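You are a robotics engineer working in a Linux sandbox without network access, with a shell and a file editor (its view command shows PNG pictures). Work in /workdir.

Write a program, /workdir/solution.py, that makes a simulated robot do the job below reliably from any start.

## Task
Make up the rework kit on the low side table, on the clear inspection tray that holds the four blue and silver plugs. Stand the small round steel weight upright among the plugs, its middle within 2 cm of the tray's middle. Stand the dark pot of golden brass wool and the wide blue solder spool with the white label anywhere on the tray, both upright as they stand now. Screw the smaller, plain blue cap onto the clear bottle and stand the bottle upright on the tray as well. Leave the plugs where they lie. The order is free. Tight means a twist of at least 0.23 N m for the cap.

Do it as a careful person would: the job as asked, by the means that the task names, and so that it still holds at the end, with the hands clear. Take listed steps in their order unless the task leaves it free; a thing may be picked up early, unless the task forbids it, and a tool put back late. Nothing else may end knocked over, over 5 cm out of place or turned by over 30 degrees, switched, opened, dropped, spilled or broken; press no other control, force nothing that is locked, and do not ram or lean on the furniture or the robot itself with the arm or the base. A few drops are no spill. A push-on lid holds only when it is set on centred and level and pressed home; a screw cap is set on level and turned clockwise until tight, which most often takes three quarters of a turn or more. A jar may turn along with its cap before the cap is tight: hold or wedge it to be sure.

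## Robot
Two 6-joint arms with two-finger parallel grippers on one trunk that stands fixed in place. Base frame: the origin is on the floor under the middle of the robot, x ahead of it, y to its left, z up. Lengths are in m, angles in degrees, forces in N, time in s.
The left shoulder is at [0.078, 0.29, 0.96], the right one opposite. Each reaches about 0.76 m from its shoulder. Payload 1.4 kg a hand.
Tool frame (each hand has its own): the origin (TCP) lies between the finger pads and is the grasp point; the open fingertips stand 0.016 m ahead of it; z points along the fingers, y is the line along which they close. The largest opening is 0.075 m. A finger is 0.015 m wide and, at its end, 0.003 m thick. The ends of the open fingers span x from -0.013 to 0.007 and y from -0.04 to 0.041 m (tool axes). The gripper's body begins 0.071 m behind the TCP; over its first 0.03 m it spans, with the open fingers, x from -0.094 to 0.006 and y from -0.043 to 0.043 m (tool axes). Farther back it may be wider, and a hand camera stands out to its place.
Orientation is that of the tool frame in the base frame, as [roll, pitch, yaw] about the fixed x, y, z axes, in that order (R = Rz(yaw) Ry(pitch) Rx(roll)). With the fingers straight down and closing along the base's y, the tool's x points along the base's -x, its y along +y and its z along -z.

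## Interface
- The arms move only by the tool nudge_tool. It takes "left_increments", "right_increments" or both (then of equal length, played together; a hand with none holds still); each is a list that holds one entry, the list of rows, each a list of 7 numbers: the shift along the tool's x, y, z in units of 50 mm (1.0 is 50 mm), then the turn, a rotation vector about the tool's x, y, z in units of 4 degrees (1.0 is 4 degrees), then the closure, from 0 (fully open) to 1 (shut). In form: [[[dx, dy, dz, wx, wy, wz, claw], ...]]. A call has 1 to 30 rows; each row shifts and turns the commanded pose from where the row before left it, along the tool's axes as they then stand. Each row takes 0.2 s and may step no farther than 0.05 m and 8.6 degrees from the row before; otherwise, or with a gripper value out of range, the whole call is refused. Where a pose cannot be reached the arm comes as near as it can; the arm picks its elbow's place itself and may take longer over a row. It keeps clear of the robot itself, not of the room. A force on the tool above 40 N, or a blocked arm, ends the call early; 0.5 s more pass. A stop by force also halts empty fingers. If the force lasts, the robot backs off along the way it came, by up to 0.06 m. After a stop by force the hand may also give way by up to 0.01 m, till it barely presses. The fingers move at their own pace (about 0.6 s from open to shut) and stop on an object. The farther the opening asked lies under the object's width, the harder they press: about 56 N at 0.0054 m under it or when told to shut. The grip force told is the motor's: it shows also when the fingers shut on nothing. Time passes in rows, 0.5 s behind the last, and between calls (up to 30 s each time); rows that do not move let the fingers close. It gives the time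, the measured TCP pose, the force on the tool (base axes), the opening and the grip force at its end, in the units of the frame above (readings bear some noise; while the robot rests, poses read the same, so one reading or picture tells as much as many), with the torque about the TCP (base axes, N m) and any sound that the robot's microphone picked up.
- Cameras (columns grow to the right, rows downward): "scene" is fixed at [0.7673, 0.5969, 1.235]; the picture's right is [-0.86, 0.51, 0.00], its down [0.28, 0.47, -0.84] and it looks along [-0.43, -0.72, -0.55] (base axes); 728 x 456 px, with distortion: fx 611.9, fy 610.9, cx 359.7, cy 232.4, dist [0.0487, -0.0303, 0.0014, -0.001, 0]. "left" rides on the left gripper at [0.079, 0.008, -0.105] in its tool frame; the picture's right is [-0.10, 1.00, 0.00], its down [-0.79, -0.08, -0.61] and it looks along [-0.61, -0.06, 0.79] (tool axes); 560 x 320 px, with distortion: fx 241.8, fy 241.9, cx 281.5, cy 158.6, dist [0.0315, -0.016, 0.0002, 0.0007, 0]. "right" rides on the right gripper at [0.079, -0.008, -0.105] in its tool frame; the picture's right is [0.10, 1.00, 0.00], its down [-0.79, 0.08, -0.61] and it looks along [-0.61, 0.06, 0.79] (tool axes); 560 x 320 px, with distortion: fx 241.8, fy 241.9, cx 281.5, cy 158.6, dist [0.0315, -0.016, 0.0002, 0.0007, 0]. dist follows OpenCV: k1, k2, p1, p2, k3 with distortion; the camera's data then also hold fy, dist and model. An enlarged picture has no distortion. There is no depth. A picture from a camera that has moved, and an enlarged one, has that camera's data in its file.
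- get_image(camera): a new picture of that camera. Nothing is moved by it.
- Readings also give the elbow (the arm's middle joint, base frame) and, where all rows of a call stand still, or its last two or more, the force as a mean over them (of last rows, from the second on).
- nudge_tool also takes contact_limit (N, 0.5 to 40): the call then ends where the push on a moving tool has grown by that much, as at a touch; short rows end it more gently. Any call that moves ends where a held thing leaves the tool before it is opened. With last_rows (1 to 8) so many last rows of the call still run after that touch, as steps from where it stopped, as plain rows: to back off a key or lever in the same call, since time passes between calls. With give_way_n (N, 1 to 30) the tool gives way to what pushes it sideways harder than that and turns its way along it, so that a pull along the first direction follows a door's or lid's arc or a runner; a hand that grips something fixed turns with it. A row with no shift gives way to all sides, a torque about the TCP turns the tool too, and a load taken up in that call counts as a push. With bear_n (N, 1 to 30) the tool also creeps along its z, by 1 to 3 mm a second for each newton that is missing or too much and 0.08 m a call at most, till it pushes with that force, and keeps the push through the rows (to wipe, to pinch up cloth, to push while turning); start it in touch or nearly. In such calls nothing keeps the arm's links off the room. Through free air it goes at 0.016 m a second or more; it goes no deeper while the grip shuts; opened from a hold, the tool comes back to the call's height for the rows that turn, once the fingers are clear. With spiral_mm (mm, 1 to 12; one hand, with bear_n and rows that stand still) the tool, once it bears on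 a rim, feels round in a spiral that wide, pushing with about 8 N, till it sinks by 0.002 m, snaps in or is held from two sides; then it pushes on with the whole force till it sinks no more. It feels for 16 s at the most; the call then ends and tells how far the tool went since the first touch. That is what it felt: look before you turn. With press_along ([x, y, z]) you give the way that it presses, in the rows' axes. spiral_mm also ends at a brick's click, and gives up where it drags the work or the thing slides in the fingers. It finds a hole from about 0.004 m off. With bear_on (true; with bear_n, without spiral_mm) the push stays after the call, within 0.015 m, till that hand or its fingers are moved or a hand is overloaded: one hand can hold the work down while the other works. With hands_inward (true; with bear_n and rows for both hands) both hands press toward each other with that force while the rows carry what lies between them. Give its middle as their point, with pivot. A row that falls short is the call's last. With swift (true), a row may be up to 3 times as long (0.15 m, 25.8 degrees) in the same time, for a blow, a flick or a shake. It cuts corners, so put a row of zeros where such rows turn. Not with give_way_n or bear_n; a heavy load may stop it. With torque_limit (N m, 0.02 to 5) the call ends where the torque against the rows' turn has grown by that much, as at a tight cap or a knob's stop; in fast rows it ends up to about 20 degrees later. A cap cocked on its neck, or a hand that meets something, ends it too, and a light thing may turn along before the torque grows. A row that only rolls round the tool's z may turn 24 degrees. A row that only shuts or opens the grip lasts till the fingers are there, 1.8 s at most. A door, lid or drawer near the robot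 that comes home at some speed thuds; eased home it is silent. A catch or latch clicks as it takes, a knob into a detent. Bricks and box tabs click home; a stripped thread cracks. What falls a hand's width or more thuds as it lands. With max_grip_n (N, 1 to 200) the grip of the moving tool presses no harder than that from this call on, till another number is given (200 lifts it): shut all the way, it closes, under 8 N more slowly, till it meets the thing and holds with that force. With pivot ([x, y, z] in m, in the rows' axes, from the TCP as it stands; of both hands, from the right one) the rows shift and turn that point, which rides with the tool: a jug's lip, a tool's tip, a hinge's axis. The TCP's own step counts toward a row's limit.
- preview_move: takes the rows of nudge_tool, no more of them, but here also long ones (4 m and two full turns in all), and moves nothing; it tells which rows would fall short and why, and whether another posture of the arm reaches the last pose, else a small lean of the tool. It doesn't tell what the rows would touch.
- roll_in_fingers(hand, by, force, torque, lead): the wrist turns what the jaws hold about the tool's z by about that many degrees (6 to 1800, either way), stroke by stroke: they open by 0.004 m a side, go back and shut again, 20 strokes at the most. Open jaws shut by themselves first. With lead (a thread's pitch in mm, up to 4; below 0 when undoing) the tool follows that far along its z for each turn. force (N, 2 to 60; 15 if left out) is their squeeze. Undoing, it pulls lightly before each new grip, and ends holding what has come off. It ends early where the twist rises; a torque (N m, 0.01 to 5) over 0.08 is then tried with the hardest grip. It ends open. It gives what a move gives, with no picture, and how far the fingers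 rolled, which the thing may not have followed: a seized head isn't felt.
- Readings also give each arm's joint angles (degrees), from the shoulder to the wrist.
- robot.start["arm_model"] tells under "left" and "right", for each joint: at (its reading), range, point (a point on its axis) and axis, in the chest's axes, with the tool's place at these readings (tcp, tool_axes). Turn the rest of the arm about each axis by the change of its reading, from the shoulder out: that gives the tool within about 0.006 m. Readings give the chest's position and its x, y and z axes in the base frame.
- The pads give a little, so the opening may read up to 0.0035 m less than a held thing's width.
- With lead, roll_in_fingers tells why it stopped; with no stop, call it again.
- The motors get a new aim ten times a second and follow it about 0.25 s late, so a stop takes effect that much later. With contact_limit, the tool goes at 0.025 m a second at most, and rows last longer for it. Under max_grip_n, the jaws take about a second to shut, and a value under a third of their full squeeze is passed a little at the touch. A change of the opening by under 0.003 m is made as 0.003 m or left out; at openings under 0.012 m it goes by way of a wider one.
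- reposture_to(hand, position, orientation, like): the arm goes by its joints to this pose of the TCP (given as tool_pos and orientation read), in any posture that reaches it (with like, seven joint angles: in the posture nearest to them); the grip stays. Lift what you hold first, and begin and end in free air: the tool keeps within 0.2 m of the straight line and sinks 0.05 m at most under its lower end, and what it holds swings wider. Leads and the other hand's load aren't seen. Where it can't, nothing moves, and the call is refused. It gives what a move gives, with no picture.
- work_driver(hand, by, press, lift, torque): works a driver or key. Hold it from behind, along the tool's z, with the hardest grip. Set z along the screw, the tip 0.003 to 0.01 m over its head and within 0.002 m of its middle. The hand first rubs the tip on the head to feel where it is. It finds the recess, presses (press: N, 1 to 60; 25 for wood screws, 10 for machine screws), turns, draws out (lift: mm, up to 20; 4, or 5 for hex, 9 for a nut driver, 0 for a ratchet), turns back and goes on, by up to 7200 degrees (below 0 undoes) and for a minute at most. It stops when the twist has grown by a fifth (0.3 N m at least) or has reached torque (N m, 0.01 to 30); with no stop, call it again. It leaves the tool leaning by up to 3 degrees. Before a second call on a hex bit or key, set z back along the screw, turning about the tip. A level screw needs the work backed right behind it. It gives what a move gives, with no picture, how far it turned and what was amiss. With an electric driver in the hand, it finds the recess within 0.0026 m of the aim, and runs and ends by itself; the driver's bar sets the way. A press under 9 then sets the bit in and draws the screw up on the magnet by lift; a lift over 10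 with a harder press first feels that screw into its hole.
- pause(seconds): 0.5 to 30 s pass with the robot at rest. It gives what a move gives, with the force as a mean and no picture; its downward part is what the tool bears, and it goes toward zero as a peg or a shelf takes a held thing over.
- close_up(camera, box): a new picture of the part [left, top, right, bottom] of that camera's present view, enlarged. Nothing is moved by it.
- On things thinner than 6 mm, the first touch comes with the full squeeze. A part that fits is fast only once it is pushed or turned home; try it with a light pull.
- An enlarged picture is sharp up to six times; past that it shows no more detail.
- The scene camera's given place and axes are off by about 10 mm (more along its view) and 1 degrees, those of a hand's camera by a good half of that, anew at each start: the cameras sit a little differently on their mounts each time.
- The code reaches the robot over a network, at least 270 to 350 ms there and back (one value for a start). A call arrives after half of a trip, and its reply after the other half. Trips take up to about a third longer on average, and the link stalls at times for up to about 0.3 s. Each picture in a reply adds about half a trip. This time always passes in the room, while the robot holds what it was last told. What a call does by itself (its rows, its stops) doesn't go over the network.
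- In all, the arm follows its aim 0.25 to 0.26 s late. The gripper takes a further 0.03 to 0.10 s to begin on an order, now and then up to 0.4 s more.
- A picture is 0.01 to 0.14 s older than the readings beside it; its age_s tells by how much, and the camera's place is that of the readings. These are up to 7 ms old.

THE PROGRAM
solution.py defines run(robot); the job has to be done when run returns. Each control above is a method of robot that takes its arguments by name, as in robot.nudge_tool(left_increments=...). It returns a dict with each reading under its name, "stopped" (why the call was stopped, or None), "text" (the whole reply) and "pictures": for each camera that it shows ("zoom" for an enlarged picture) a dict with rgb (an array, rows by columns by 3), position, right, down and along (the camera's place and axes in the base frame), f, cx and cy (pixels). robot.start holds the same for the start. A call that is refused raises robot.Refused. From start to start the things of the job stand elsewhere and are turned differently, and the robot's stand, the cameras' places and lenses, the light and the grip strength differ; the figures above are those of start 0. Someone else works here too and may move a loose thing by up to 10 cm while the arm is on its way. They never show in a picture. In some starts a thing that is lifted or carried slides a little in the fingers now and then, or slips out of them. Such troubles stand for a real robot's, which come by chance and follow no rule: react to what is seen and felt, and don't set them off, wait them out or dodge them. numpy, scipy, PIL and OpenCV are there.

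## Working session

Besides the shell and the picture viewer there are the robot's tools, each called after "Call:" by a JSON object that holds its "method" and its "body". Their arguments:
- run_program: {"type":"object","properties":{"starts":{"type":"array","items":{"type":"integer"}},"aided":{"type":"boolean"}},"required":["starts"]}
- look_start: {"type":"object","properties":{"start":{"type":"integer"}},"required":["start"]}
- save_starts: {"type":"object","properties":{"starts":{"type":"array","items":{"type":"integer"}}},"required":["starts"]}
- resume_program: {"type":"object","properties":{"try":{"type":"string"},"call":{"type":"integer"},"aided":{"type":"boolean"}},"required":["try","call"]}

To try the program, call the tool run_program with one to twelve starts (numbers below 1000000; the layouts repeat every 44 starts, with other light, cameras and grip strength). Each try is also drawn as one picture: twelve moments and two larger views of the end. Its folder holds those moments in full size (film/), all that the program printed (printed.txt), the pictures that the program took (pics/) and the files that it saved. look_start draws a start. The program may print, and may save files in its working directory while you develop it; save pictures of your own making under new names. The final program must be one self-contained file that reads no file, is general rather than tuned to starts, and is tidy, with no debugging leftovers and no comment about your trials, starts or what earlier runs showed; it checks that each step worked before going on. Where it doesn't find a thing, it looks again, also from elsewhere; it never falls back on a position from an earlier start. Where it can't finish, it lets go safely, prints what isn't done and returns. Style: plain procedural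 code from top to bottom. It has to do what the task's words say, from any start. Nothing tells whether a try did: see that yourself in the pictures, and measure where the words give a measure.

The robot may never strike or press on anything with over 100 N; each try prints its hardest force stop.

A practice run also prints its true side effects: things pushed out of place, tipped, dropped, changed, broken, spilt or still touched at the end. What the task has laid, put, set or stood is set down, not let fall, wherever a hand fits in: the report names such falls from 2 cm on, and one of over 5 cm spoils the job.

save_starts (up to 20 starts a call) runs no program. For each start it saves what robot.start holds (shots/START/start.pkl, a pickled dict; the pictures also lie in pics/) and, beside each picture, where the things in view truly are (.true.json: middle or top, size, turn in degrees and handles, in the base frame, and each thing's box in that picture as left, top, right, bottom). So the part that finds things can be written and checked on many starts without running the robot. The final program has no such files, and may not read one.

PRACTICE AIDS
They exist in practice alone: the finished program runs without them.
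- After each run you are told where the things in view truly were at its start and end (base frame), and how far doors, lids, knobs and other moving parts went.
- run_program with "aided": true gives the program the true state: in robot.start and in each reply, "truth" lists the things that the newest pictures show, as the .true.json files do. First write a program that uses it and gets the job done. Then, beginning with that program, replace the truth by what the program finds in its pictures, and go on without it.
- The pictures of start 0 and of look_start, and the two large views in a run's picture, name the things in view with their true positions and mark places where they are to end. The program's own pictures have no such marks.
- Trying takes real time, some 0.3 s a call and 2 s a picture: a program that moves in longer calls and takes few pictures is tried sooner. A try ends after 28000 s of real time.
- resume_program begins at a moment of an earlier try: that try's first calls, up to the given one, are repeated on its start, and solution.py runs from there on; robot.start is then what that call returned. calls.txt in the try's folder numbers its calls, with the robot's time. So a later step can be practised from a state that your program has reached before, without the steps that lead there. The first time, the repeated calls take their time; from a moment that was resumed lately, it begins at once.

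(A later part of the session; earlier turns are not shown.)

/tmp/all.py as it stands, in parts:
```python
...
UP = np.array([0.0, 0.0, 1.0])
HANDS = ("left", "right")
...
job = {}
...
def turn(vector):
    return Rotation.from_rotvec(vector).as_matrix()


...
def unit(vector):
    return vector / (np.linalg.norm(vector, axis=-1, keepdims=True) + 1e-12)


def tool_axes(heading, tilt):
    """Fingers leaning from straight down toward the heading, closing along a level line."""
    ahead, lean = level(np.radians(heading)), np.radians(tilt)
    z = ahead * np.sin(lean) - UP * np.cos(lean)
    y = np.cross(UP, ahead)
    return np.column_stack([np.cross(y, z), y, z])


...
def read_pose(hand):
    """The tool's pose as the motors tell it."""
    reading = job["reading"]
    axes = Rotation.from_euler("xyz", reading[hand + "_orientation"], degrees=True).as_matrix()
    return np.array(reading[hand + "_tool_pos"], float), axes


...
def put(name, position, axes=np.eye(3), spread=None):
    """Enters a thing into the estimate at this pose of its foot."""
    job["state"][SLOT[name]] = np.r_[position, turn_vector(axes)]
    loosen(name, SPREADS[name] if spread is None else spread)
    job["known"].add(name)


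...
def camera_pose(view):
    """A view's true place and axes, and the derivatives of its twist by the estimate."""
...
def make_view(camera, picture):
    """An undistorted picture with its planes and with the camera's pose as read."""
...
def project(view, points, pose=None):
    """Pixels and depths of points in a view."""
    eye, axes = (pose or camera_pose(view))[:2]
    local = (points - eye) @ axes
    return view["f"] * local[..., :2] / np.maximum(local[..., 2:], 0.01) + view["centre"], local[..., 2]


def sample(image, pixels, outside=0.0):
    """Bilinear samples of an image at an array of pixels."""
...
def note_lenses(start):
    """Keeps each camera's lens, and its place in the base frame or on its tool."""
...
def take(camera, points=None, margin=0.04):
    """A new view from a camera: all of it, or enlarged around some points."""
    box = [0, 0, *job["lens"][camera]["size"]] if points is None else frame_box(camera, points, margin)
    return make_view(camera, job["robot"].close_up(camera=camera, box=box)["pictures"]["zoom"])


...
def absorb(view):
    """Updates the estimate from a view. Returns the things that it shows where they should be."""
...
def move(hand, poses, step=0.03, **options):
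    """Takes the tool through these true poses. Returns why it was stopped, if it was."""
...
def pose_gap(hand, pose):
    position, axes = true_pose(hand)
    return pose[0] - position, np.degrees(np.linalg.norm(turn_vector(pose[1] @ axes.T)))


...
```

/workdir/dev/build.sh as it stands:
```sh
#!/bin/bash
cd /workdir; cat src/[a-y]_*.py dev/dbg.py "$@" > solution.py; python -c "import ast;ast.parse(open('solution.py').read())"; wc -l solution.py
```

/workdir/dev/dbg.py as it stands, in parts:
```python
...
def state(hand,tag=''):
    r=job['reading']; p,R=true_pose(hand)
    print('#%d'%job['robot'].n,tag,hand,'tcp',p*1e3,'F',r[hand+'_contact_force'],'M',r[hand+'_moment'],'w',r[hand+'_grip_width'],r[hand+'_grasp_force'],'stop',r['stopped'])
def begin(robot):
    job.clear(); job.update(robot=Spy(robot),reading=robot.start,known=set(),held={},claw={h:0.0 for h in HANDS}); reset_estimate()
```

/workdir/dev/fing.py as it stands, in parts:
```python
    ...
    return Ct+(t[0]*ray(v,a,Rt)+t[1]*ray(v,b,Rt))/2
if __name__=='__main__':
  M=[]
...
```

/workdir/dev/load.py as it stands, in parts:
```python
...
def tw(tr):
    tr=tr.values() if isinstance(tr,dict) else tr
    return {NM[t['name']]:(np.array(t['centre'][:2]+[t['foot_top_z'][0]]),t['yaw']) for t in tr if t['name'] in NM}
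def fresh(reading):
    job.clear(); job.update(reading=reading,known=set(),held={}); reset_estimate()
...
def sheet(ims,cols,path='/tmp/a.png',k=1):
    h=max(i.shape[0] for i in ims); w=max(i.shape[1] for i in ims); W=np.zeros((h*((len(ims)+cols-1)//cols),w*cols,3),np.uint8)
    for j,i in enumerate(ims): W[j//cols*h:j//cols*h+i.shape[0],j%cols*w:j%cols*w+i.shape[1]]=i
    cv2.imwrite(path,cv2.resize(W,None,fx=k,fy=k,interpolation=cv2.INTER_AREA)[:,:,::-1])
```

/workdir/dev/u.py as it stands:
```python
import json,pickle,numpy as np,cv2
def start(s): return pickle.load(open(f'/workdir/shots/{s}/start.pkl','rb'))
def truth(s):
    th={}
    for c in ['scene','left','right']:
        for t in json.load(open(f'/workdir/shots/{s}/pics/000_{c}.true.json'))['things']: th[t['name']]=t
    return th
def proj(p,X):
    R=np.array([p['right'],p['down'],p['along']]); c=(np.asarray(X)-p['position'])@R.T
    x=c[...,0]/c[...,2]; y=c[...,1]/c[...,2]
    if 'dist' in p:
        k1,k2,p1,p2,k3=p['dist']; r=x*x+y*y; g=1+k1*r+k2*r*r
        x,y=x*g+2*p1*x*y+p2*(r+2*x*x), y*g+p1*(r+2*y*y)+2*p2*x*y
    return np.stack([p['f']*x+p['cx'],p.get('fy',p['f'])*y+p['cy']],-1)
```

```bash
cd /workdir; grep '^#' runs/011_start0/printed.txt | cut -c1-110; ls runs/011_start0/pics; python - <<'EOF'
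import cv2,glob
f=sorted(glob.glob('/workdir/runs/011_start0/pics/*zoom*.png'))
cv2.imwrite('/tmp/a.png',cv2.hconcat([cv2.imread(x)[:260,:400] for x in f[:3]]))
EOF
```

```text
#2 before right tcp [ 500.6 -129.2  965.6] F [-0.5, 0.6, 3.2] M [0.0, 0.11, -0.07] w 0.075 0.0 stop None
#3 x0.62 right tcp [ 617.  -130.6  958.8] F [-6.4, -1.8, 0.1] M [0.05, -0.05, -0.07] w 0.075 0.1 stop None
#4 x0.68 right tcp [ 620.3 -128.8  959.8] F [0.6, -0.7, 0.6] M [-0.03, 0.07, 0.09] w 0.075 0.1 stop stopped in
#5 x0.74 right tcp [ 620.3 -128.4  959.6] F [1.1, -0.5, 0.3] M [-0.01, 0.12, 0.08] w 0.075 0.1 stop stopped in
#8 before right tcp [ 498.1  -51.9 1000.8] F [-1.9, -2.7, -0.6] M [0.01, -0.08, 0.06] w 0.075 0.0 stop None
#9 x0.62 right tcp [ 617.8  -47.8 1009. ] F [-8.0, -3.6, -0.4] M [0.12, -0.03, -0.02] w 0.075 0.0 stop None
#10 x0.68 right tcp [ 642.5  -45.6 1002.4] F [2.3, 1.5, 0.7] M [0.01, 0.11, 0.03] w 0.075 0.1 stop stopped in 
#11 x0.74 right tcp [ 642.5  -46.  1001.8] F [1.9, 0.8, 0.7] M [-0.02, 0.12, 0.02] w 0.075 0.0 stop stopped in
#14 before right tcp [ 500.1 -217.8  947.1] F [1.4, -0.2, -0.4] M [0.01, -0.01, -0.02] w 0.075 0.0 stop None
#15 x0.62 right tcp [ 616.8 -219.4  939.5] F [-4.0, 0.2, 1.4] M [0.02, -0.06, -0.05] w 0.075 0.0 stop None
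#16 x0.68 right tcp [ 680.4 -219.5  940.1] F [-7.5, -0.4, 0.6] M [0.04, -0.07, -0.03] w 0.075 0.2 stop None
#17 x0.74 right tcp [ 705.7 -217.4  913.7] F [4.6, -0.4, -0.5] M [0.04, 0.11, 0.02] w 0.075 0.1 stop stopped i
000_left.json
000_left.png
000_right.json
000_right.png
000_scene.json
000_scene.png
008_zoom.json
008_zoom.png
016_zoom.json
016_zoom.png
025_zoom.json
025_zoom.png
```

View /tmp/a.png

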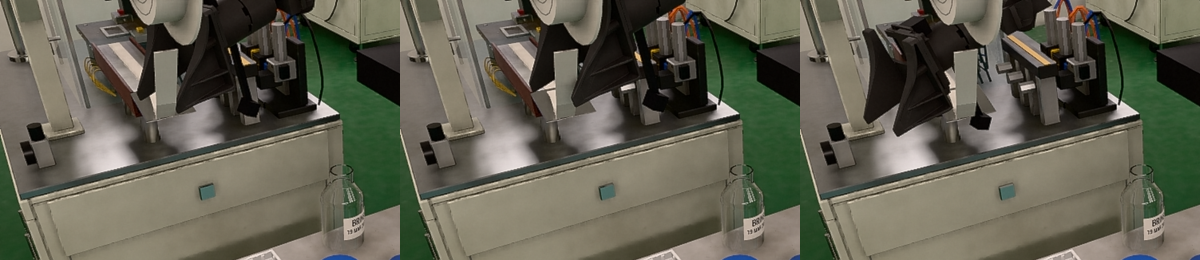

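```bash
cd /workdir/dev; cat > x3.py <<'EOF'
def run(robot):
    begin(robot); note_lenses(robot.start); h='right'
    move('left',[(np.array([.25,.35,.95]),tool_axes(20,0))])
    c=np.array([.473,.021,0]); u=unit(np.array([1,-1.,0])); v=unit(np.array([1,1.,0])); R=tool_axes(40,50)
    for off,z in((.15,.93),(.22,.91),(.09,.95)):
        move(h,[(c+u*off-v*.1+UP*z,R)]); state(h,'before')
        for d in(-.03,0,.03,.06,.09):
            P=(c+u*off+v*d+UP*z,R); move(h,[P],0.01); state(h,'d%.2f %s'%(d,pose_gap(h,P)[0]*1e3))
            if d in(0,.06): take('scene')
        move(h,[(c+u*off-v*.1+UP*z,R)])
EOF
./build.sh dev/x3.py
```

```text
835 solution.py
```

Call:
{"method": "run_program", "body": {"starts": [6], "aided": true}}

```text
start 6: the program ran to its end; ended at 54 s after 28 calls; force stops 8, the hardest at 40 N; side effects: none; picture: runs/012_start6/film.png
truly, at the start (base frame, m): test weight middle [0.346, -0.062, 0.682], turned -27.0 degrees; parts tray middle [0.634, 0.026, 0.668], turned 135.0 degrees; brass wool pot middle [0.45, -0.059, 0.678], turned -38.0 degrees; solder spool middle [0.539, -0.105, 0.68], turned -135.0 degrees; brine bottle middle [0.517, -0.288, 0.728], turned -123.0 degrees; cap middle [0.45, -0.158, 0.673], turned 135.0 degrees; inspection machine take-up spool middle [0.473, 0.021, 1.175], turned to 0.0 degrees (shut 0.0, open 360.0); data plug middle [0.567, 0.016, 0.674], turned -135.0 degrees; data plug middle [0.624, -0.041, 0.674], turned -135.0 degrees; data plug middle [0.645, 0.093, 0.674], turned -135.0 degrees
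truly, at the end (base frame, m): test weight middle [0.346, -0.062, 0.682], turned -27.0 degrees; parts tray middle [0.634, 0.026, 0.668], turned 135.0 degrees; brass wool pot middle [0.45, -0.059, 0.678], turned -38.0 degrees; solder spool middle [0.539, -0.105, 0.68], turned -135.0 degrees; brine bottle middle [0.517, -0.288, 0.728], turned -123.0 degrees; inspection machine take-up spool middle [0.473, 0.021, 1.175], turned to -1.1 degrees (shut 0.0, open 360.0); cap middle [0.45, -0.158, 0.673], turned 135.0 degrees; data plug middle [0.567, 0.016, 0.674], turned -135.0 degrees; data plug middle [0.624, -0.041, 0.674], turned -135.0 degrees; data plug middle [0.645, 0.093, 0.674], turned -135.0 degrees; data plug middle [0.701, 0.037, 0.674], turned -135.0 degrees
truly, parts that move: inspection machine take-up spool turns from 0 (shut) to 360 (open) degrees: 0 at the start, -1.1 to 0.1 on the way, -1.1 at the end
t hand): the force on the tool passed its limit at 40 N (the readings are from after the stop); the commanded pose is now the measured one
#11 before right tcp [ 554.3 -206.6  915.8] F [-6.8, 0.0, -1.5] M [-0.04, -0.06, -0.14] w 0.0749 0.0 stop None
#12 d-0.03 [16.6 15.6 -1. ] right tcp [ 590.8 -171.4  911. ] F [-15.2, -7.8, 3.4] M [0.33, -0.08, 0.44] w 0.0749 0.0 stop None
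#13 d0.00 [37.5 34.9  0.3] right tcp [ 591.  -169.4  909.7] F [-29.4, -19.0, 11.1] M [0.73, -0.12, 1.09] w 0.0749 0.1 stop None
#15 d0.03 [72.5 55.9  4.2] right tcp [ 577.3 -169.3  905.8] F [-0.8, 0.0, 1.1] M [-0.11, 0.23, 0.0] w 0.0749 0.1 stop stopped in row 2 (right hand): the force on the tool passed its limit at 40 N (the readings are from after the stop); the commanded pose is now the measured one
#16 d0.06 [100.3  73.9   8.2] right tcp [ 570.7 -166.1  901.8] F [-7.8, -1.8, -1.3] M [-0.03, 0.05, 0.1] w 0.0749 0.1 stop stopped in row 12 (right hand): the force on the tool passed its limit at 40 N (the readings are from after the stop); the commanded pose is now the measured one
#18 d0.09 [123.3  94.    3.5] right tcp [ 568.9 -164.9  906.5] F [-7.4, -2.0, -0.4] M [-0.08, 0.07, 0.04] w 0.0749 0.0 stop stopped in row 14 (right hand): the arm was blocked (hand on something outside); the commanded pose is now the measured one
#20 before right tcp [ 465.8 -112.5  948.1] F [5.5, 2.1, 0.9] M [0.03, -0.03, 0.1] w 0.0749 0.1 stop None
#21 d-0.03 [ 7.6  5.5 -3.5] right tcp [507.8 -69.3 953.5] F [-8.6, -4.6, 0.0] M [0.05, -0.13, -0.03] w 0.0749 0.0 stop None
#22 d0.00 [25.7 23.1 -3.8] right tcp [510.9 -65.7 953.8] F [-21.9, -12.7, 7.1] M [0.53, -0.6, 0.0] w 0.0749 0.0 stop None
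#24 d0.03 [57.8 51.5  2.4] right tcp [500.  -72.9 947.6] F [-0.3, -1.5, 2.2] M [0.02, 0.02, 0.13] w 0.0749 0.0 stop stopped in row 5 (right hand): the force on the tool passed its limit at 40 N (the readings are from after the stop); the commanded pose is now the measured one
#25 d0.06 [80.6 76.4  0.8] right tcp [498.4 -76.6 949.2] F [7.6, 2.2, 2.4] M [-0.01, 0.16, 0.11] w 0.0749 0.0 stop stopped in row 9 (right hand): the force on the tool passed its limit at 40 N (the readings are from after the stop); the commanded pose is now the measured one
#27 d0.09 [107.4 104.1  -0.4] right tcp [492.9 -83.1 950.4] F [3.8, 0.8, 2.1] M [0.0, 0.13, 0.06] w 0.0749 0.0 stop stopped in row 11 (right hand): the force on the tool passed its limit at 40 N (the readings are from after the stop); the commanded pose is now the measured one
```

```bash
cd /workdir/dev; python - <<'EOF'
from load import *
P=np.array([start(s)['left_tool_pos']+start(s)['right_tool_pos'] for s in range(44)])
print(P.min(0),P.max(0)); print(np.unique(P.round(2),axis=0)[:50].T)
EOF
cat > x3.py <<'EOF'
def run(robot):
    begin(robot); note_lenses(robot.start); log=[]
    for h,hd in(('left',-10),('right',25)):
        p,R=read_pose(h); move(h,[(p-UP*.03,tool_axes(hd,45))])
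    for h in HANDS:
        r=robot.close_up(camera=h,box=[0,0,560,320]); log.append(dict(hand=h,pic=r['pictures']['zoom'],r=dict(job['reading']),truth=r['truth']))
    pickle.dump(dict(log=log,start=robot.start),open('log.pkl','wb'))
EOF
./build.sh dev/x3.py
```

```text
[ 0.26  0.03  0.9   0.25 -0.31  0.91] [ 0.38  0.51  1.01  0.41 -0.06  1.02]
[[ 0.26  0.26  0.26  0.27  0.27  0.27  0.27  0.28  0.28  0.28  0.28  0.29  0.29  0.29  0.3   0.3   0.3   0.3   0.3   0.31  0.31  0.31  0.31  0.31  0.31  0.32  0.32  0.32  0.32  0.32  0.32  0.32
   0.32  0.33  0.33  0.33  0.34  0.34  0.35  0.35  0.36  0.36  0.37  0.38]
 [ 0.09  0.09  0.46  0.03  0.06  0.07  0.46  0.18  0.44  0.44  0.45  0.16  0.17  0.41  0.14  0.14  0.15  0.15  0.38  0.12  0.12  0.12  0.13  0.13  0.13  0.08  0.08  0.09  0.09  0.09  0.1   0.1
   0.11  0.03  0.04  0.08  0.25  0.51  0.19  0.19  0.47  0.49  0.13  0.11]
 [ 1.    1.01  0.99  0.9   0.91  0.98  1.01  1.01  0.99  1.01  0.99  0.99  0.99  0.95  0.97  1.    0.99  0.99  0.96  0.95  0.98  1.    0.99  0.99  1.    0.91  0.95  0.93  0.96  0.98  0.95  0.98
   0.93  0.91  0.91  0.91  1.01  0.95  0.91  0.96  0.95  0.94  0.91  0.91]
 [ 0.29  0.3   0.32  0.3   0.31  0.35  0.36  0.32  0.33  0.36  0.39  0.25  0.3   0.34  0.36  0.31  0.26  0.36  0.28  0.31  0.36  0.31  0.3   0.32  0.26  0.32  0.29  0.37  0.3   0.36  0.36  0.32
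   0.29  0.41  0.38  0.32  0.33  0.35  0.3   0.3   0.35  0.36  0.33  0.31]
 [-0.17 -0.14 -0.11 -0.25 -0.25 -0.18 -0.16 -0.1  -0.21 -0.17 -0.26 -0.1  -0.14 -0.21 -0.17 -0.13 -0.08 -0.16 -0.28 -0.13 -0.15 -0.13 -0.15 -0.1  -0.08 -0.24 -0.16 -0.15 -0.14 -0.22 -0.16 -0.23
  -0.16 -0.31 -0.28 -0.23 -0.06 -0.17 -0.16 -0.15 -0.18 -0.25 -0.21 -0.12]
 [ 1.02  1.01  0.94  0.96  0.94  0.91  0.95  0.96  0.95  0.95  0.91  1.01  0.99  0.98  0.94  1.01  0.99  0.93  0.96  1.01  0.91  0.97  0.97  0.95  1.01  0.93  1.01  0.94  1.    0.95  0.95  0.96
   0.99  0.91  0.93  0.97  0.91  0.96  0.98  0.98  0.96  0.95  0.99  1.  ]]
832 solution.py
```

Call:
{"method": "run_program", "body": {"starts": [0,3,5,6,16,18,35,36], "aided": true}}

```text
start 0: the program ran to its end; ended at 6 s after 4 calls; force stops 0; side effects: none; picture: runs/013_start0/film.png
truly, at the start (base frame, m): test weight middle [0.358, 0.105, 0.682], turned -55.0 degrees; parts tray middle [0.61, 0.019, 0.668], turned 90.0 degrees; brass wool pot middle [0.44, 0.107, 0.678], turned -159.0 degrees; solder spool middle [0.45, -0.006, 0.68], turned 180.0 degrees; brine bottle middle [0.383, -0.112, 0.728], turned -158.0 degrees; cap middle [0.35, 0.019, 0.673], turned 90.0 degrees; inspection machine take-up spool middle [0.649, 0.03, 1.175], turned to 0.0 degrees (shut 0.0, open 360.0); data plug middle [0.555, 0.059, 0.674], turned 180.0 degrees; data plug middle [0.555, -0.021, 0.674], turned 180.0 degrees
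truly, at the end (base frame, m): test weight middle [0.358, 0.105, 0.682], turned -55.0 degrees; parts tray middle [0.61, 0.019, 0.668], turned 90.0 degrees; brass wool pot middle [0.44, 0.107, 0.678], turned -159.0 degrees; solder spool middle [0.45, -0.006, 0.68], turned 180.0 degrees; brine bottle middle [0.383, -0.112, 0.728], turned -158.0 degrees; cap middle [0.35, 0.019, 0.673], turned 90.0 degrees; data plug middle [0.555, 0.059, 0.674], turned 180.0 degrees; data plug middle [0.555, -0.021, 0.674], turned 180.0 degrees; inspection machine take-up spool middle [0.649, 0.03, 1.175], turned to 0.0 degrees (shut 0.0, open 360.0)
truly, parts that move: inspection machine take-up spool turns from 0 (shut) to 360 (open) degrees: 0 at the start, 0 to 0 on the way, 0 at the end

start 3: the program ran to its end; ended at 6 s after 4 calls; force stops 0; side effects: none; picture: runs/013_start3/film.png
truly, at the start (base frame, m): test weight middle [0.382, -0.069, 0.682], turned -138.0 degrees; parts tray middle [0.529, 0.229, 0.668], turned 173.0 degrees; brass wool pot middle [0.465, 0.051, 0.678], turned -53.0 degrees; solder spool middle [0.618, 0.016, 0.68], turned -92.0 degrees; brine bottle middle [0.646, -0.11, 0.728], turned 2.0 degrees; inspection machine take-up spool middle [0.42, 0.349, 1.175], turned to 0.0 degrees (shut 0.0, open 360.0); data plug middle [0.483, 0.179, 0.674], turned -97.0 degrees; data plug middle [0.496, 0.288, 0.674], turned -97.0 degrees; cap middle [0.53, -0.065, 0.673], turned 180.0 degrees; data plug middle [0.563, 0.17, 0.674], turned -97.0 degrees; data plug middle [0.575, 0.279, 0.674], turned -97.0 degrees
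truly, at the end (base frame, m): test weight middle [0.382, -0.069, 0.682], turned -138.0 degrees; parts tray middle [0.529, 0.229, 0.668], turned 173.0 degrees; brass wool pot middle [0.465, 0.051, 0.678], turned -53.0 degrees; solder spool middle [0.618, 0.016, 0.68], turned -92.0 degrees; brine bottle middle [0.646, -0.11, 0.728], turned 2.0 degrees; inspection machine take-up spool middle [0.42, 0.349, 1.175], turned to 0.0 degrees (shut 0.0, open 360.0); data plug middle [0.483, 0.179, 0.674], turned -97.0 degrees; cap middle [0.53, -0.065, 0.673], turned 180.0 degrees; data plug middle [0.496, 0.288, 0.674], turned -97.0 degrees; data plug middle [0.563, 0.17, 0.674], turned -97.0 degrees; data plug middle [0.575, 0.279, 0.674], turned -97.0 degrees
truly, parts that move: inspection machine take-up spool turns from 0 (shut) to 360 (open) degrees: 0 at the start, 0 to 0 on the way, 0 at the end

start 5: the program ran to its end; ended at 6 s after 4 calls; force stops 0; side effects: none; picture: runs/013_start5/film.png
truly, at the start (base frame, m): test weight middle [0.413, -0.089, 0.682], turned 78.0 degrees; parts tray middle [0.59, 0.087, 0.668], turned -168.0 degrees; brass wool pot middle [0.477, -0.211, 0.678], turned -169.0 degrees; solder spool middle [0.601, -0.116, 0.68], turned 18.0 degrees; brine bottle middle [0.721, -0.205, 0.728], turned 131.0 degrees; inspection machine take-up spool middle [0.47, -0.001, 1.175], turned to 0.0 degrees (shut 0.0, open 360.0); data plug middle [0.54, 0.133, 0.674], turned -78.0 degrees; data plug middle [0.562, 0.025, 0.674], turned -78.0 degrees; cap middle [0.58, -0.208, 0.673], turned 180.0 degrees; data plug middle [0.618, 0.149, 0.674], turned -78.0 degrees; data plug middle [0.64, 0.041, 0.674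], turned -78.0 degrees
truly, at the end (base frame, m): test weight middle [0.413, -0.089, 0.682], turned 78.0 degrees; parts tray middle [0.59, 0.087, 0.668], turned -168.0 degrees; brass wool pot middle [0.477, -0.211, 0.678], turned -169.0 degrees; solder spool middle [0.601, -0.116, 0.68], turned 18.0 degrees; brine bottle middle [0.721, -0.205, 0.728], turned 131.0 degrees; data plug middle [0.54, 0.133, 0.674], turned -78.0 degrees; cap middle [0.58, -0.208, 0.673], turned 180.0 degrees; inspection machine take-up spool middle [0.47, -0.001, 1.175], turned to 0.0 degrees (shut 0.0, open 360.0); data plug middle [0.562, 0.025, 0.674], turned -78.0 degrees; data plug middle [0.618, 0.149, 0.674], turned -78.0 degrees; data plug middle [0.64, 0.041, 0.674], turned -78.0 degrees
truly, parts that move: inspection machine take-up spool turns from 0 (shut) to 360 (open) degrees: 0 at the start, 0 to 0 on the way, 0 at the end

start 6: the program ran to its end; ended at 6 s after 4 calls; force stops 0; side effects: none; picture: runs/013_start6/film.png
truly, at the start (base frame, m): test weight middle [0.346, -0.062, 0.682], turned -27.0 degrees; parts tray middle [0.634, 0.026, 0.668], turned 135.0 degrees; brass wool pot middle [0.45, -0.059, 0.678], turned -38.0 degrees; solder spool middle [0.539, -0.105, 0.68], turned -135.0 degrees; brine bottle middle [0.517, -0.288, 0.728], turned -123.0 degrees; cap middle [0.45, -0.158, 0.673], turned 135.0 degrees; inspection machine take-up spool middle [0.473, 0.021, 1.175], turned to 0.0 degrees (shut 0.0, open 360.0); data plug middle [0.567, 0.016, 0.674], turned -135.0 degrees; data plug middle [0.624, -0.041, 0.674], turned -135.0 degrees; data plug middle [0.645, 0.093, 0.674], turned -135.0 degrees
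truly, at the end (base frame, m): test weight middle [0.346, -0.062, 0.682], turned -27.0 degrees; parts tray middle [0.634, 0.026, 0.668], turned 135.0 degrees; brass wool pot middle [0.45, -0.059, 0.678], turned -38.0 degrees; solder spool middle [0.539, -0.105, 0.68], turned -135.0 degrees; brine bottle middle [0.517, -0.288, 0.728], turned -123.0 degrees; cap middle [0.45, -0.158, 0.673], turned 135.0 degrees; data plug middle [0.567, 0.016, 0.674], turned -135.0 degrees; inspection machine take-up spool middle [0.473, 0.021, 1.175], turned to 0.0 degrees (shut 0.0, open 360.0); data plug middle [0.624, -0.041, 0.674], turned -135.0 degrees; data plug middle [0.645, 0.093, 0.674], turned -135.0 degrees
truly, parts that move: inspection machine take-up spool turns from 0 (shut) to 360 (open) degrees: 0 at the start, 0 to 0 on the way, 0 at the end

start 16: the program ran to its end; ended at 6 s after 4 calls; force stops 0; side effects: none; picture: runs/013_start16/film.png
truly, at the start (base frame, m): test weight middle [0.487, 0.025, 0.682], turned 113.0 degrees; parts tray middle [0.665, -0.08, 0.668], turned 90.0 degrees; brass wool pot middle [0.419, 0.016, 0.678], turned 93.0 degrees; solder spool middle [0.506, -0.071, 0.68], turned 15.0 degrees; brine bottle middle [0.506, -0.217, 0.728], turned -81.0 degrees; cap middle [0.405, -0.08, 0.673], turned 90.0 degrees; inspection machine take-up spool middle [0.599, 0.03, 1.175], turned to 0.0 degrees (shut 0.0, open 360.0); data plug middle [0.61, -0.04, 0.674], turned -180.0 degrees; data plug middle [0.61, -0.12, 0.674], turned -180.0 degrees
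truly, at the end (base frame, m): test weight middle [0.487, 0.025, 0.682], turned 113.0 degrees; parts tray middle [0.665, -0.08, 0.668], turned 90.0 degrees; brass wool pot middle [0.419, 0.016, 0.678], turned 93.0 degrees; solder spool middle [0.506, -0.071, 0.68], turned 15.0 degrees; brine bottle middle [0.506, -0.217, 0.728], turned -81.0 degrees; cap middle [0.405, -0.08, 0.673], turned 90.0 degrees; inspection machine take-up spool middle [0.599, 0.03, 1.175], turned to 0.0 degrees (shut 0.0, open 360.0); data plug middle [0.61, -0.04, 0.674], turned -180.0 degrees; data plug middle [0.61, -0.12, 0.674], turned -180.0 degrees
truly, parts that move: inspection machine take-up spool turns from 0 (shut) to 360 (open) degrees: 0 at the start, 0 to 0 on the way, 0 at the end

start 18: the program ran to its end; ended at 6 s after 4 calls; force stops 0; side effects: none; picture: runs/013_start18/film.png
truly, at the start (base frame, m): test weight middle [0.393, -0.061, 0.682], turned 74.0 degrees; parts tray middle [0.53, 0.153, 0.668], turned 180.0 degrees; brass wool pot middle [0.455, -0.158, 0.678], turned -17.0 degrees; solder spool middle [0.555, -0.007, 0.68], turned -90.0 degrees; brine bottle middle [0.657, -0.086, 0.728], turned 29.0 degrees; cap middle [0.53, -0.107, 0.673], turned 180.0 degrees; data plug middle [0.49, 0.098, 0.674], turned -90.0 degrees; data plug middle [0.49, 0.208, 0.674], turned -90.0 degrees; data plug middle [0.57, 0.098, 0.674], turned -90.0 degrees
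truly, at the end (base frame, m): test weight middle [0.393, -0.061, 0.682], turned 74.0 degrees; parts tray middle [0.53, 0.153, 0.668], turned 180.0 degrees; brass wool pot middle [0.455, -0.158, 0.678], turned -17.0 degrees; solder spool middle [0.555, -0.007, 0.68], turned -90.0 degrees; brine bottle middle [0.657, -0.086, 0.728], turned 29.0 degrees; cap middle [0.53, -0.107, 0.673], turned 180.0 degrees; data plug middle [0.49, 0.098, 0.674], turned -90.0 degrees; inspection machine take-up spool middle [0.42, 0.349, 1.175], turned to 0.0 degrees (shut 0.0, open 360.0); data plug middle [0.49, 0.208, 0.674], turned -90.0 degrees; data plug middle [0.57, 0.098, 0.674], turned -90.0 degrees
truly, parts that move: inspection machine take-up spool turns from 0 (shut) to 360 (open) degrees: 0 at the start, 0 to 0 on the way, 0 at the end

start 35: the program ran to its end; ended at 6 s after 4 calls; force stops 0; side effects: none; picture: runs/013_start35/film.png
truly, at the start (base frame, m): test weight middle [0.407, -0.118, 0.682], turned 14.0 degrees; parts tray middle [0.48, 0.161, 0.668], turned 180.0 degrees; brass wool pot middle [0.354, -0.024, 0.678], turned 128.0 degrees; solder spool middle [0.505, 0.001, 0.68], turned -90.0 degrees; brine bottle middle [0.601, -0.038, 0.728], turned -117.0 degrees; inspection machine take-up spool middle [0.37, 0.299, 1.175], turned to 0.0 degrees (shut 0.0, open 360.0); data plug middle [0.44, 0.106, 0.674], turned -90.0 degrees; data plug middle [0.44, 0.216, 0.674], turned -90.0 degrees; cap middle [0.48, -0.099, 0.673], turned 180.0 degrees; data plug middle [0.52, 0.106, 0.674], turned -90.0 degrees; data plug middle [0.52, 0.216, 0.674], turned -90.0 degrees
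truly, at the end (base frame, m): test weight middle [0.407, -0.118, 0.682], turned 14.0 degrees; parts tray middle [0.48, 0.161, 0.668], turned 180.0 degrees; brass wool pot middle [0.354, -0.024, 0.678], turned 128.0 degrees; solder spool middle [0.505, 0.001, 0.68], turned -90.0 degrees; brine bottle middle [0.601, -0.038, 0.728], turned -117.0 degrees; inspection machine take-up spool middle [0.37, 0.299, 1.175], turned to 0.0 degrees (shut 0.0, open 360.0); data plug middle [0.44, 0.106, 0.674], turned -90.0 degrees; data plug middle [0.44, 0.216, 0.674], turned -90.0 degrees; cap middle [0.48, -0.099, 0.673], turned 180.0 degrees; data plug middle [0.52, 0.106, 0.674], turned -90.0 degrees; data plug middle [0.52, 0.216, 0.674], turned -90.0 degrees
truly, parts that move: inspection machine take-up spool turns from 0 (shut) to 360 (open) degrees: 0 at the start, 0 to 0 on the way, 0 at the end

start 36: the program ran to its end; ended at 6 s after 4 calls; force stops 0; side effects: none; picture: runs/013_start36/film.png
truly, at the start (base frame, m): test weight middle [0.487, 0.198, 0.682], turned -37.0 degrees; parts tray middle [0.66, 0.13, 0.668], turned 90.0 degrees; brass wool pot middle [0.376, 0.244, 0.678], turned 49.0 degrees; solder spool middle [0.5, 0.105, 0.68], turned 180.0 degrees; brine bottle middle [0.489, -0.006, 0.728], turned 11.0 degrees; cap middle [0.4, 0.13, 0.673], turned 90.0 degrees; data plug middle [0.605, 0.09, 0.674], turned 180.0 degrees; data plug middle [0.605, 0.17, 0.674], turned 180.0 degrees; inspection machine take-up spool middle [0.699, 0.08, 1.175], turned to 0.0 degrees (shut 0.0, open 360.0)
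truly, at the end (base frame, m): test weight middle [0.487, 0.198, 0.682], turned -37.0 degrees; parts tray middle [0.66, 0.13, 0.668], turned 90.0 degrees; brass wool pot middle [0.376, 0.244, 0.678], turned 49.0 degrees; solder spool middle [0.5, 0.105, 0.68], turned 180.0 degrees; brine bottle middle [0.489, -0.006, 0.728], turned 11.0 degrees; cap middle [0.4, 0.13, 0.673], turned 90.0 degrees; data plug middle [0.605, 0.09, 0.674], turned 180.0 degrees; data plug middle [0.605, 0.17, 0.674], turned 180.0 degrees; inspection machine take-up spool middle [0.699, 0.08, 1.175], turned to 0.0 degrees (shut 0.0, open 360.0)
truly, parts that move: inspection machine take-up spool turns from 0 (shut) to 360 (open) degrees: 0 at the start, 0 to 0 on the way, 0 at the end
```

```bash
cd /workdir/dev; python - <<'EOF'
from load import *
ims=[]
for s in(0,6,35):
    L=pickle.load(open(f'/workdir/runs/013_start{s}/log.pkl','rb'))
    ims+=[e['pic']['rgb'] for e in L['log']]
sheet(ims,2)
EOF
```

```text
(no output)
```

View /tmp/a.png

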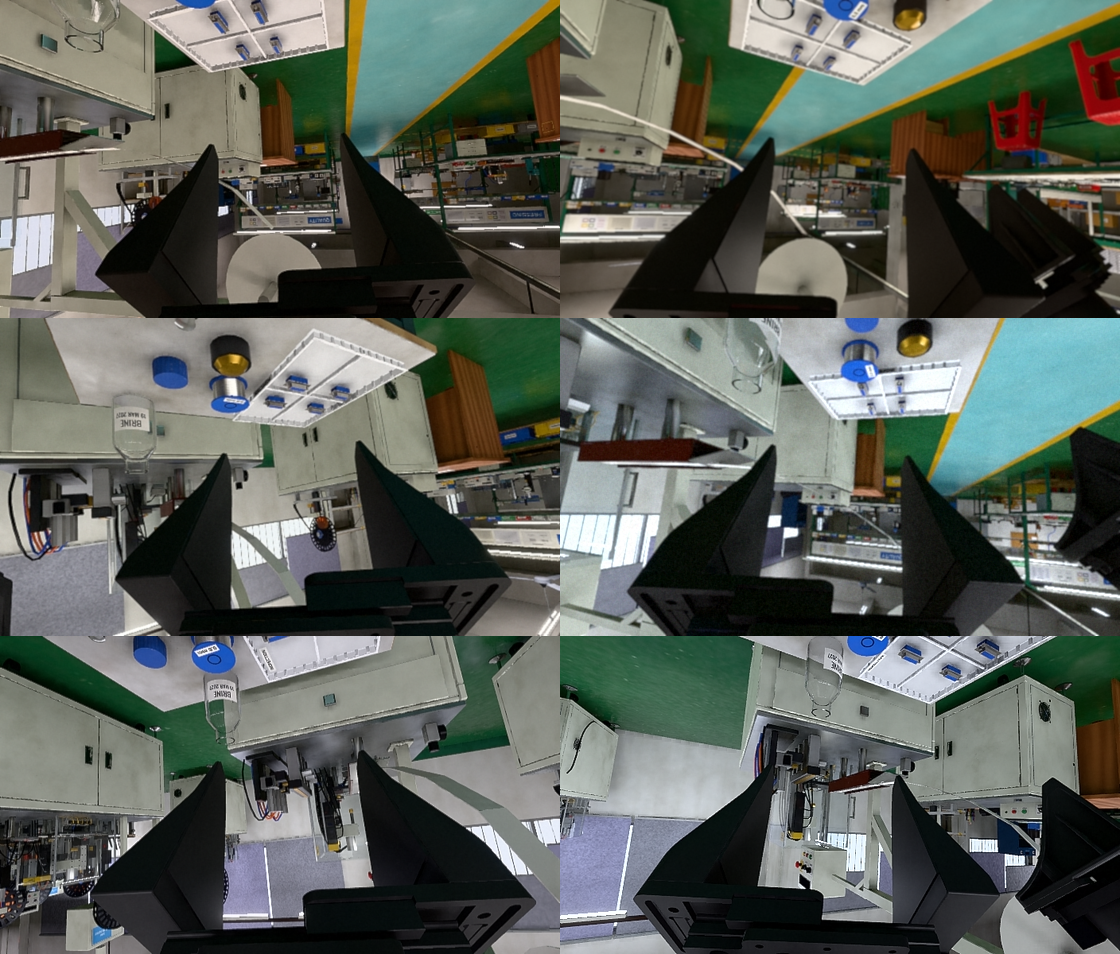

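```bash
cd /workdir/dev; cat > m1.py <<'EOF'
from load import *
import os
D=[]
for s in range(44):
    d=start(s); tr=truth(s); T=tw(tr)
    reel=[t for k,t in tr.items() if 'take-up' in k]; L=None
    if os.path.exists(f'/workdir/runs/013_start{s}/log.pkl'):
        L=pickle.load(open(f'/workdir/runs/013_start{s}/log.pkl','rb'))
        reel+=[t for e in L['log'] for t in e['truth'] if 'take-up' in t['name']]
    fresh(d)
    for n,(p,yaw) in T.items(): put(n,p,turn(UP*np.radians(yaw)) if n=='tray' else np.eye(3),[.0005,.0005,.0003,.002,.002,.005])
    V=[make_view(c,d['pictures'][c]) for c in('scene','left','right')]
    for v in V: absorb(v)
    if L:
        for e in L['log']:
            job['reading']=e['r']; V.append(make_view(e['hand'],e['pic'])); absorb(V[-1])
    M=None
    if reel: M=(np.array(reel[0]['pivot'][:2]+[0]),turn(UP*(np.radians(T['cap'][1])+np.pi)))
    D.append(dict(s=s,M=M,V=[dict(camera=v['camera'],colour=v['colour'].astype(np.float16),covered=v['covered'],f=v['f'],centre=v['centre'],pose=camera_pose(v)[:2]) for v in V]))
pickle.dump(D,open('/tmp/m1.pkl','wb'))
EOF
time python m1.py
cat > m2.py <<'EOF'
from load import *
D=pickle.load(open('/tmp/m1.pkl','rb'))
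def ortho(v,M,o,e1,e2,n1,n2,step):
    g=o+np.arange(n1)[None,:,None]*step*np.array(e1)+np.arange(n2)[:,None,None]*step*np.array(e2)
    px,dp=project(v,g@M[1].T+M[0],v['pose']); im=sample(v['colour'].astype(np.float32),px); ok=(sample(v['covered'],px,1)==0)&(dp>.05)
    return im,ok
def stack(o,e1,e2,n1,n2,step,cams=('scene','left','right')):
    A=[]
    for d in D:
        if d['M'] is None: continue
        for v in d['V']:
            if v['camera'] in cams:
                im,ok=ortho(v,d['M'],np.array(o),e1,e2,n1,n2,step); im[~ok]=np.nan; A.append(im)
    return np.array(A)
if __name__=='__main__':
    import warnings; warnings.simplefilter('ignore')
    ims=[]
    for a in(.40,.43,.46,.49,.52,.55):
        A=stack([a,-.5,1.0],[0,1,0],[0,0,-1],200,200,.005); im=np.nan_to_num(np.nanmedian(A,0))
        im=cv2.resize(np.clip(im*1.2,0,255).astype(np.uint8),None,fx=1.8,fy=1.8); cv2.putText(im,'%.2f'%a,(5,350),0,.6,(255,255,0)); ims.append(im)
    sheet(ims,3)
EOF
python m2.py
```

```text
real	1m11.177s
user	2m13.732s
sys	0m2.499s
```

View /tmp/a.png

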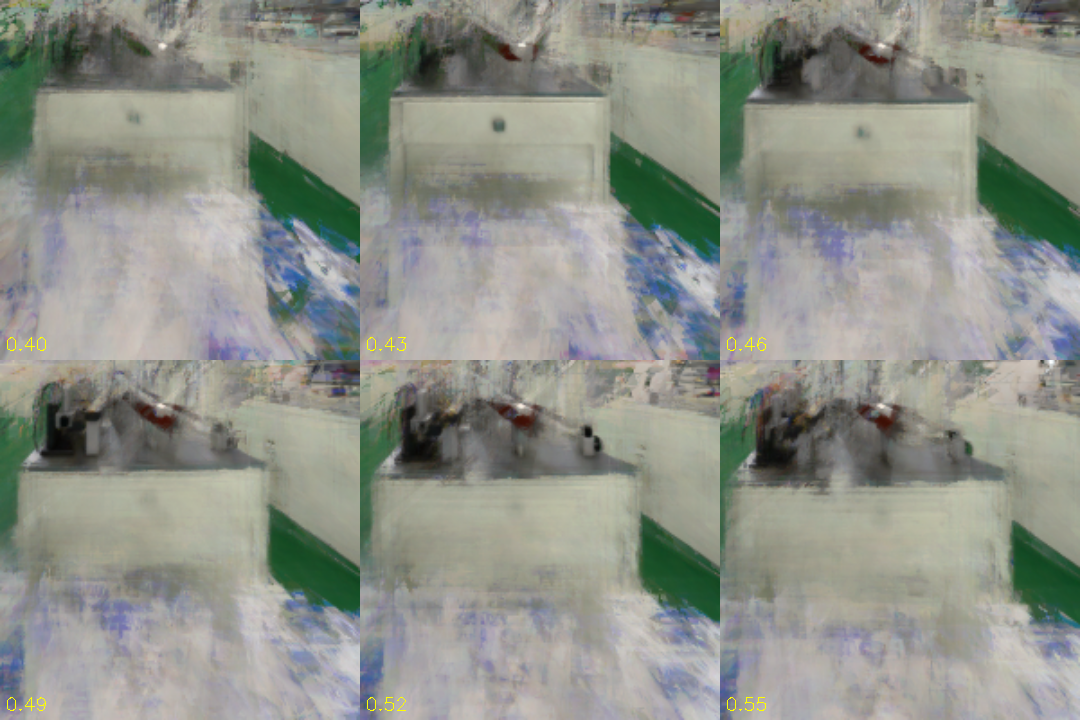

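```bash
cd /workdir/dev; cat > m3.py <<'EOF'
from m2 import *
import warnings; warnings.simplefilter('ignore')
def show(A,o,e1,e2,step,k1,k2,gain=1.2):
    im=np.clip(np.nan_to_num(np.nanmedian(A,0))*gain,0,255).astype(np.uint8).copy()
    for i in range(0,im.shape[1],int(round(.1/step))): cv2.putText(im,'%.1f'%(o[k1]+i*step*e1[k1]),(i,im.shape[0]-4),0,.35,(255,255,0)); cv2.line(im,(i,im.shape[0]-22),(i,im.shape[0]-14),(255,255,0))
    for i in range(0,im.shape[0],int(round(.1/step))): cv2.putText(im,'%.1f'%(o[k2]+i*step*e2[k2]),(8,i+4),0,.35,(255,255,0)); cv2.line(im,(0,i),(6,i),(255,255,0))
    return im
o,e1,e2=[.437,-.5,1.0],[0,1,0],[0,0,-1]; a=show(stack(o,e1,e2,400,300,.002),o,e1,e2,.002,1,2)
o,e1,e2=[-.2,0,1.4],[1,0,0],[0,0,-1]; b=show(stack(o,e1,e2,500,350,.002),o,e1,e2,.002,0,2)
sheet([a,b],2)
EOF
python m3.py
```

```text
(no output)
```

View /tmp/a.png

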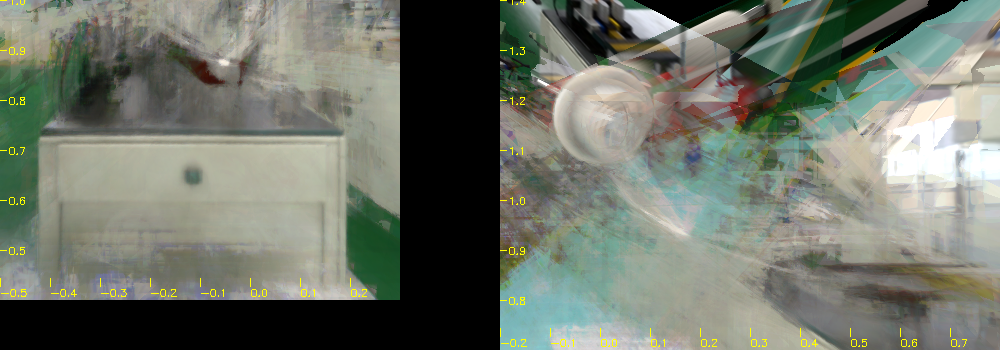

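```bash
cd /workdir/dev; cat > m4.py <<'EOF'
from m2 import *
import warnings; warnings.simplefilter('ignore')
exec(open('m3.py').read().split("o,e1,e2=[.437")[0].split("'ignore')")[1])
ims=[]
for b in(-.06,-.04,-.02,.02):
    o,e1,e2=[-.15,b,1.3],[1,0,0],[0,0,-1]; ims.append(show(stack(o,e1,e2,400,270,.002),o,e1,e2,.002,0,2))
L=pickle.load(open('/workdir/runs/013_start36/log.pkl','rb')); ims.append(cv2.resize(L['log'][0]['pic']['rgb'][::-1,::-1],(472,270))[:,36:436])
L=pickle.load(open('/workdir/runs/013_start16/log.pkl','rb')); ims.append(cv2.resize(L['log'][1]['pic']['rgb'][::-1,::-1],(472,270))[:,72:])
for s in(6,12,24): ims.append(cv2.resize(start(s)['pictures']['scene']['rgb'],(400,250),interpolation=cv2.INTER_AREA))
sheet(ims,3)
EOF
python m4.py
```

```text
(no output)
```

View /tmp/a.png

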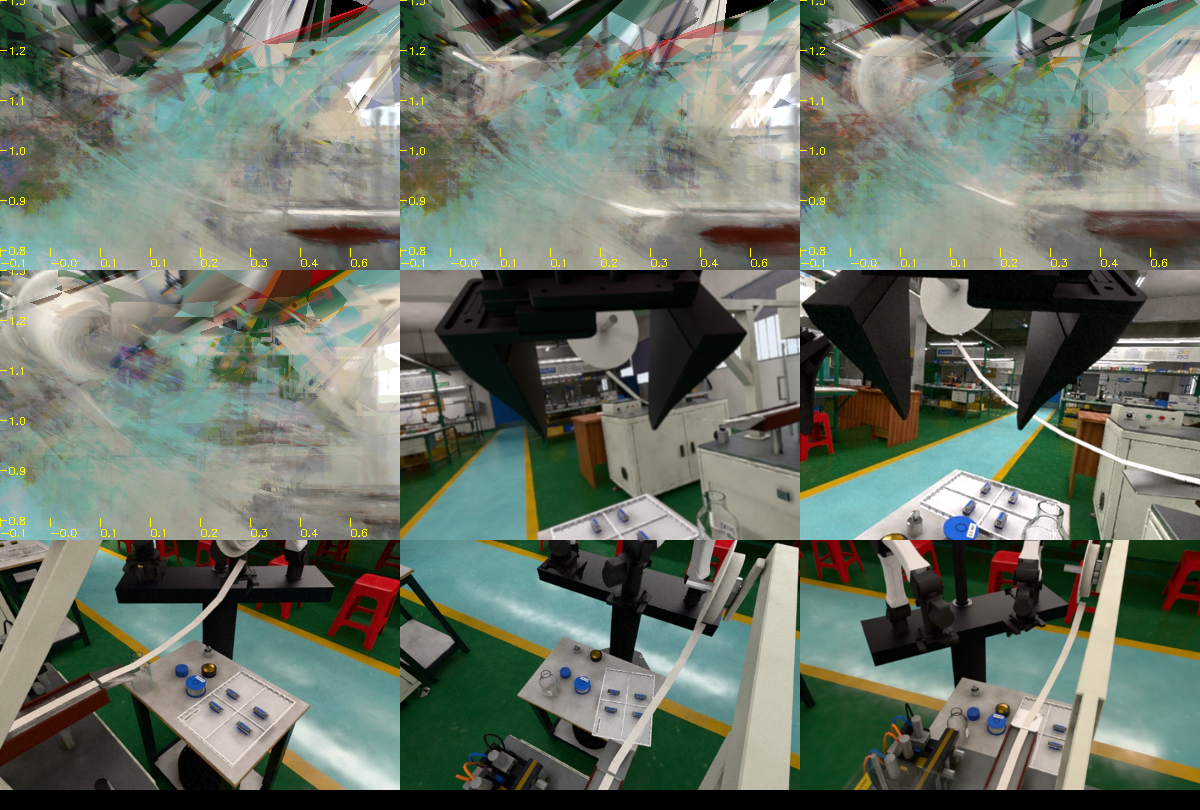

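```bash
cd /workdir/dev; cat > m5.py <<'EOF'
from m2 import *
import warnings; warnings.simplefilter('ignore')
for a in(0,.02,.05,.08,.12,.16,.2,.25,.3,.35,.4):
    A=stack([a,-.1,1.12],[0,1,0],[0,0,-1],50,75,.004).min(-1); n=np.isfinite(A).sum(0)
    m=np.nanmean(np.minimum(A,200),0); m[n<12]=np.nanmedian(m); m=np.nan_to_num(m).astype(np.float32); m=cv2.GaussianBlur(m,(0,0),1.2)-cv2.GaussianBlur(m,(0,0),6)
    i,j=np.unravel_index(m.argmax(),m.shape); print(a,'b %.3f z %.3f  %.0f'%(-.1+j*.004,1.12-i*.004,m.max()))
for a in(.42,.428,.436,.444):
    A=stack([a,-.16,.76],[0,1,0],[0,0,-1],45,70,.002); m=np.nanmean(A,0).mean(-1); k=m[35:]; i,j=np.unravel_index(cv2.GaussianBlur(k.astype(np.float32),(0,0),3).argmin(),k.shape)
    print(a,'knob b %.3f z %.3f'%(-.16+j*.002,.76-(i+35)*.002),k.min().round(),np.nanmean(A,0)[i+35,j],np.nanmean(A,0)[i+35,2],'edge',m[:30,:].mean(1)[4:26].round())
A=stack([.437,-.47,.70],[0,1,0],[0,0,-1],350,40,.002); m=np.nanmean(A,(0,1)).mean(-1); print(m[15:60].round(),m[300:345].round())
EOF
python m5.py
```

```text
0 b 0.024 z 1.100  22
0.02 b 0.012 z 1.044  31
0.05 b 0.012 z 1.016  39
0.08 b 0.008 z 0.988  37
0.12 b 0.000 z 0.960  32
0.16 b -0.004 z 0.940  32
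0.2 b -0.012 z 0.920  29
0.25 b -0.024 z 0.900  37
0.3 b -0.032 z 0.888  42
0.35 b -0.044 z 0.880  48
0.4 b -0.048 z 0.876  40
0.42 knob b -0.120 z 0.662 73.0 [66.07 83.65 72.5 ] [134.54 136.47 122.49] edge [ 96.  96.  95.  95.  96. 101. 108. 114. 119. 123. 126. 126. 127. 129. 132. 133. 135. 136. 136. 136. 136. 136.]
0.428 knob b -0.118 z 0.652 69.0 [66.6  81.97 72.26] [141.4  141.83 128.53] edge [ 87.  88.  89.  91.  92.  94.  96. 101. 108. 115. 121. 125. 126. 125. 125. 127. 132. 137. 139. 139. 138. 138.]
0.436 knob b -0.116 z 0.644 75.0 [70.32 83.06 73.67] [143.21 142.61 129.65] edge [ 88.  89.  91.  90.  88.  84.  82.  82.  86.  92. 104. 119. 132. 138. 137. 130. 121. 115. 121. 134. 145. 148.]
0.444 knob b -0.114 z 0.640 82.0 [79.44 90.3  80.93] [140.97 140.34 127.61] edge [ 86.  86.  86.  86.  87.  90.  92.  89.  83.  77.  75.  75.  82.  97. 118. 135. 142. 140. 132. 124. 120. 122.]
[ 79.  79.  78.  77.  77.  78.  81.  87.  96. 107. 115. 119. 121. 122. 122. 122. 123. 122. 122. 121. 120. 119. 118. 117. 116. 115. 115. 117. 120. 123. 125. 125. 125. 126. 126. 126. 126. 126. 127.
 128. 128. 129. 129. 130. 130.] [150. 150. 150. 150. 150. 149. 149. 149. 149. 148. 146. 143. 141. 142. 143. 144. 144. 144. 144. 144. 142. 138. 132. 127. 128. 134. 137. 138. 137. 133. 126. 115. 104.  99.  95.  95.  96.  96.  96.
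  96.  97.  98.  99.  99.  99.]
```

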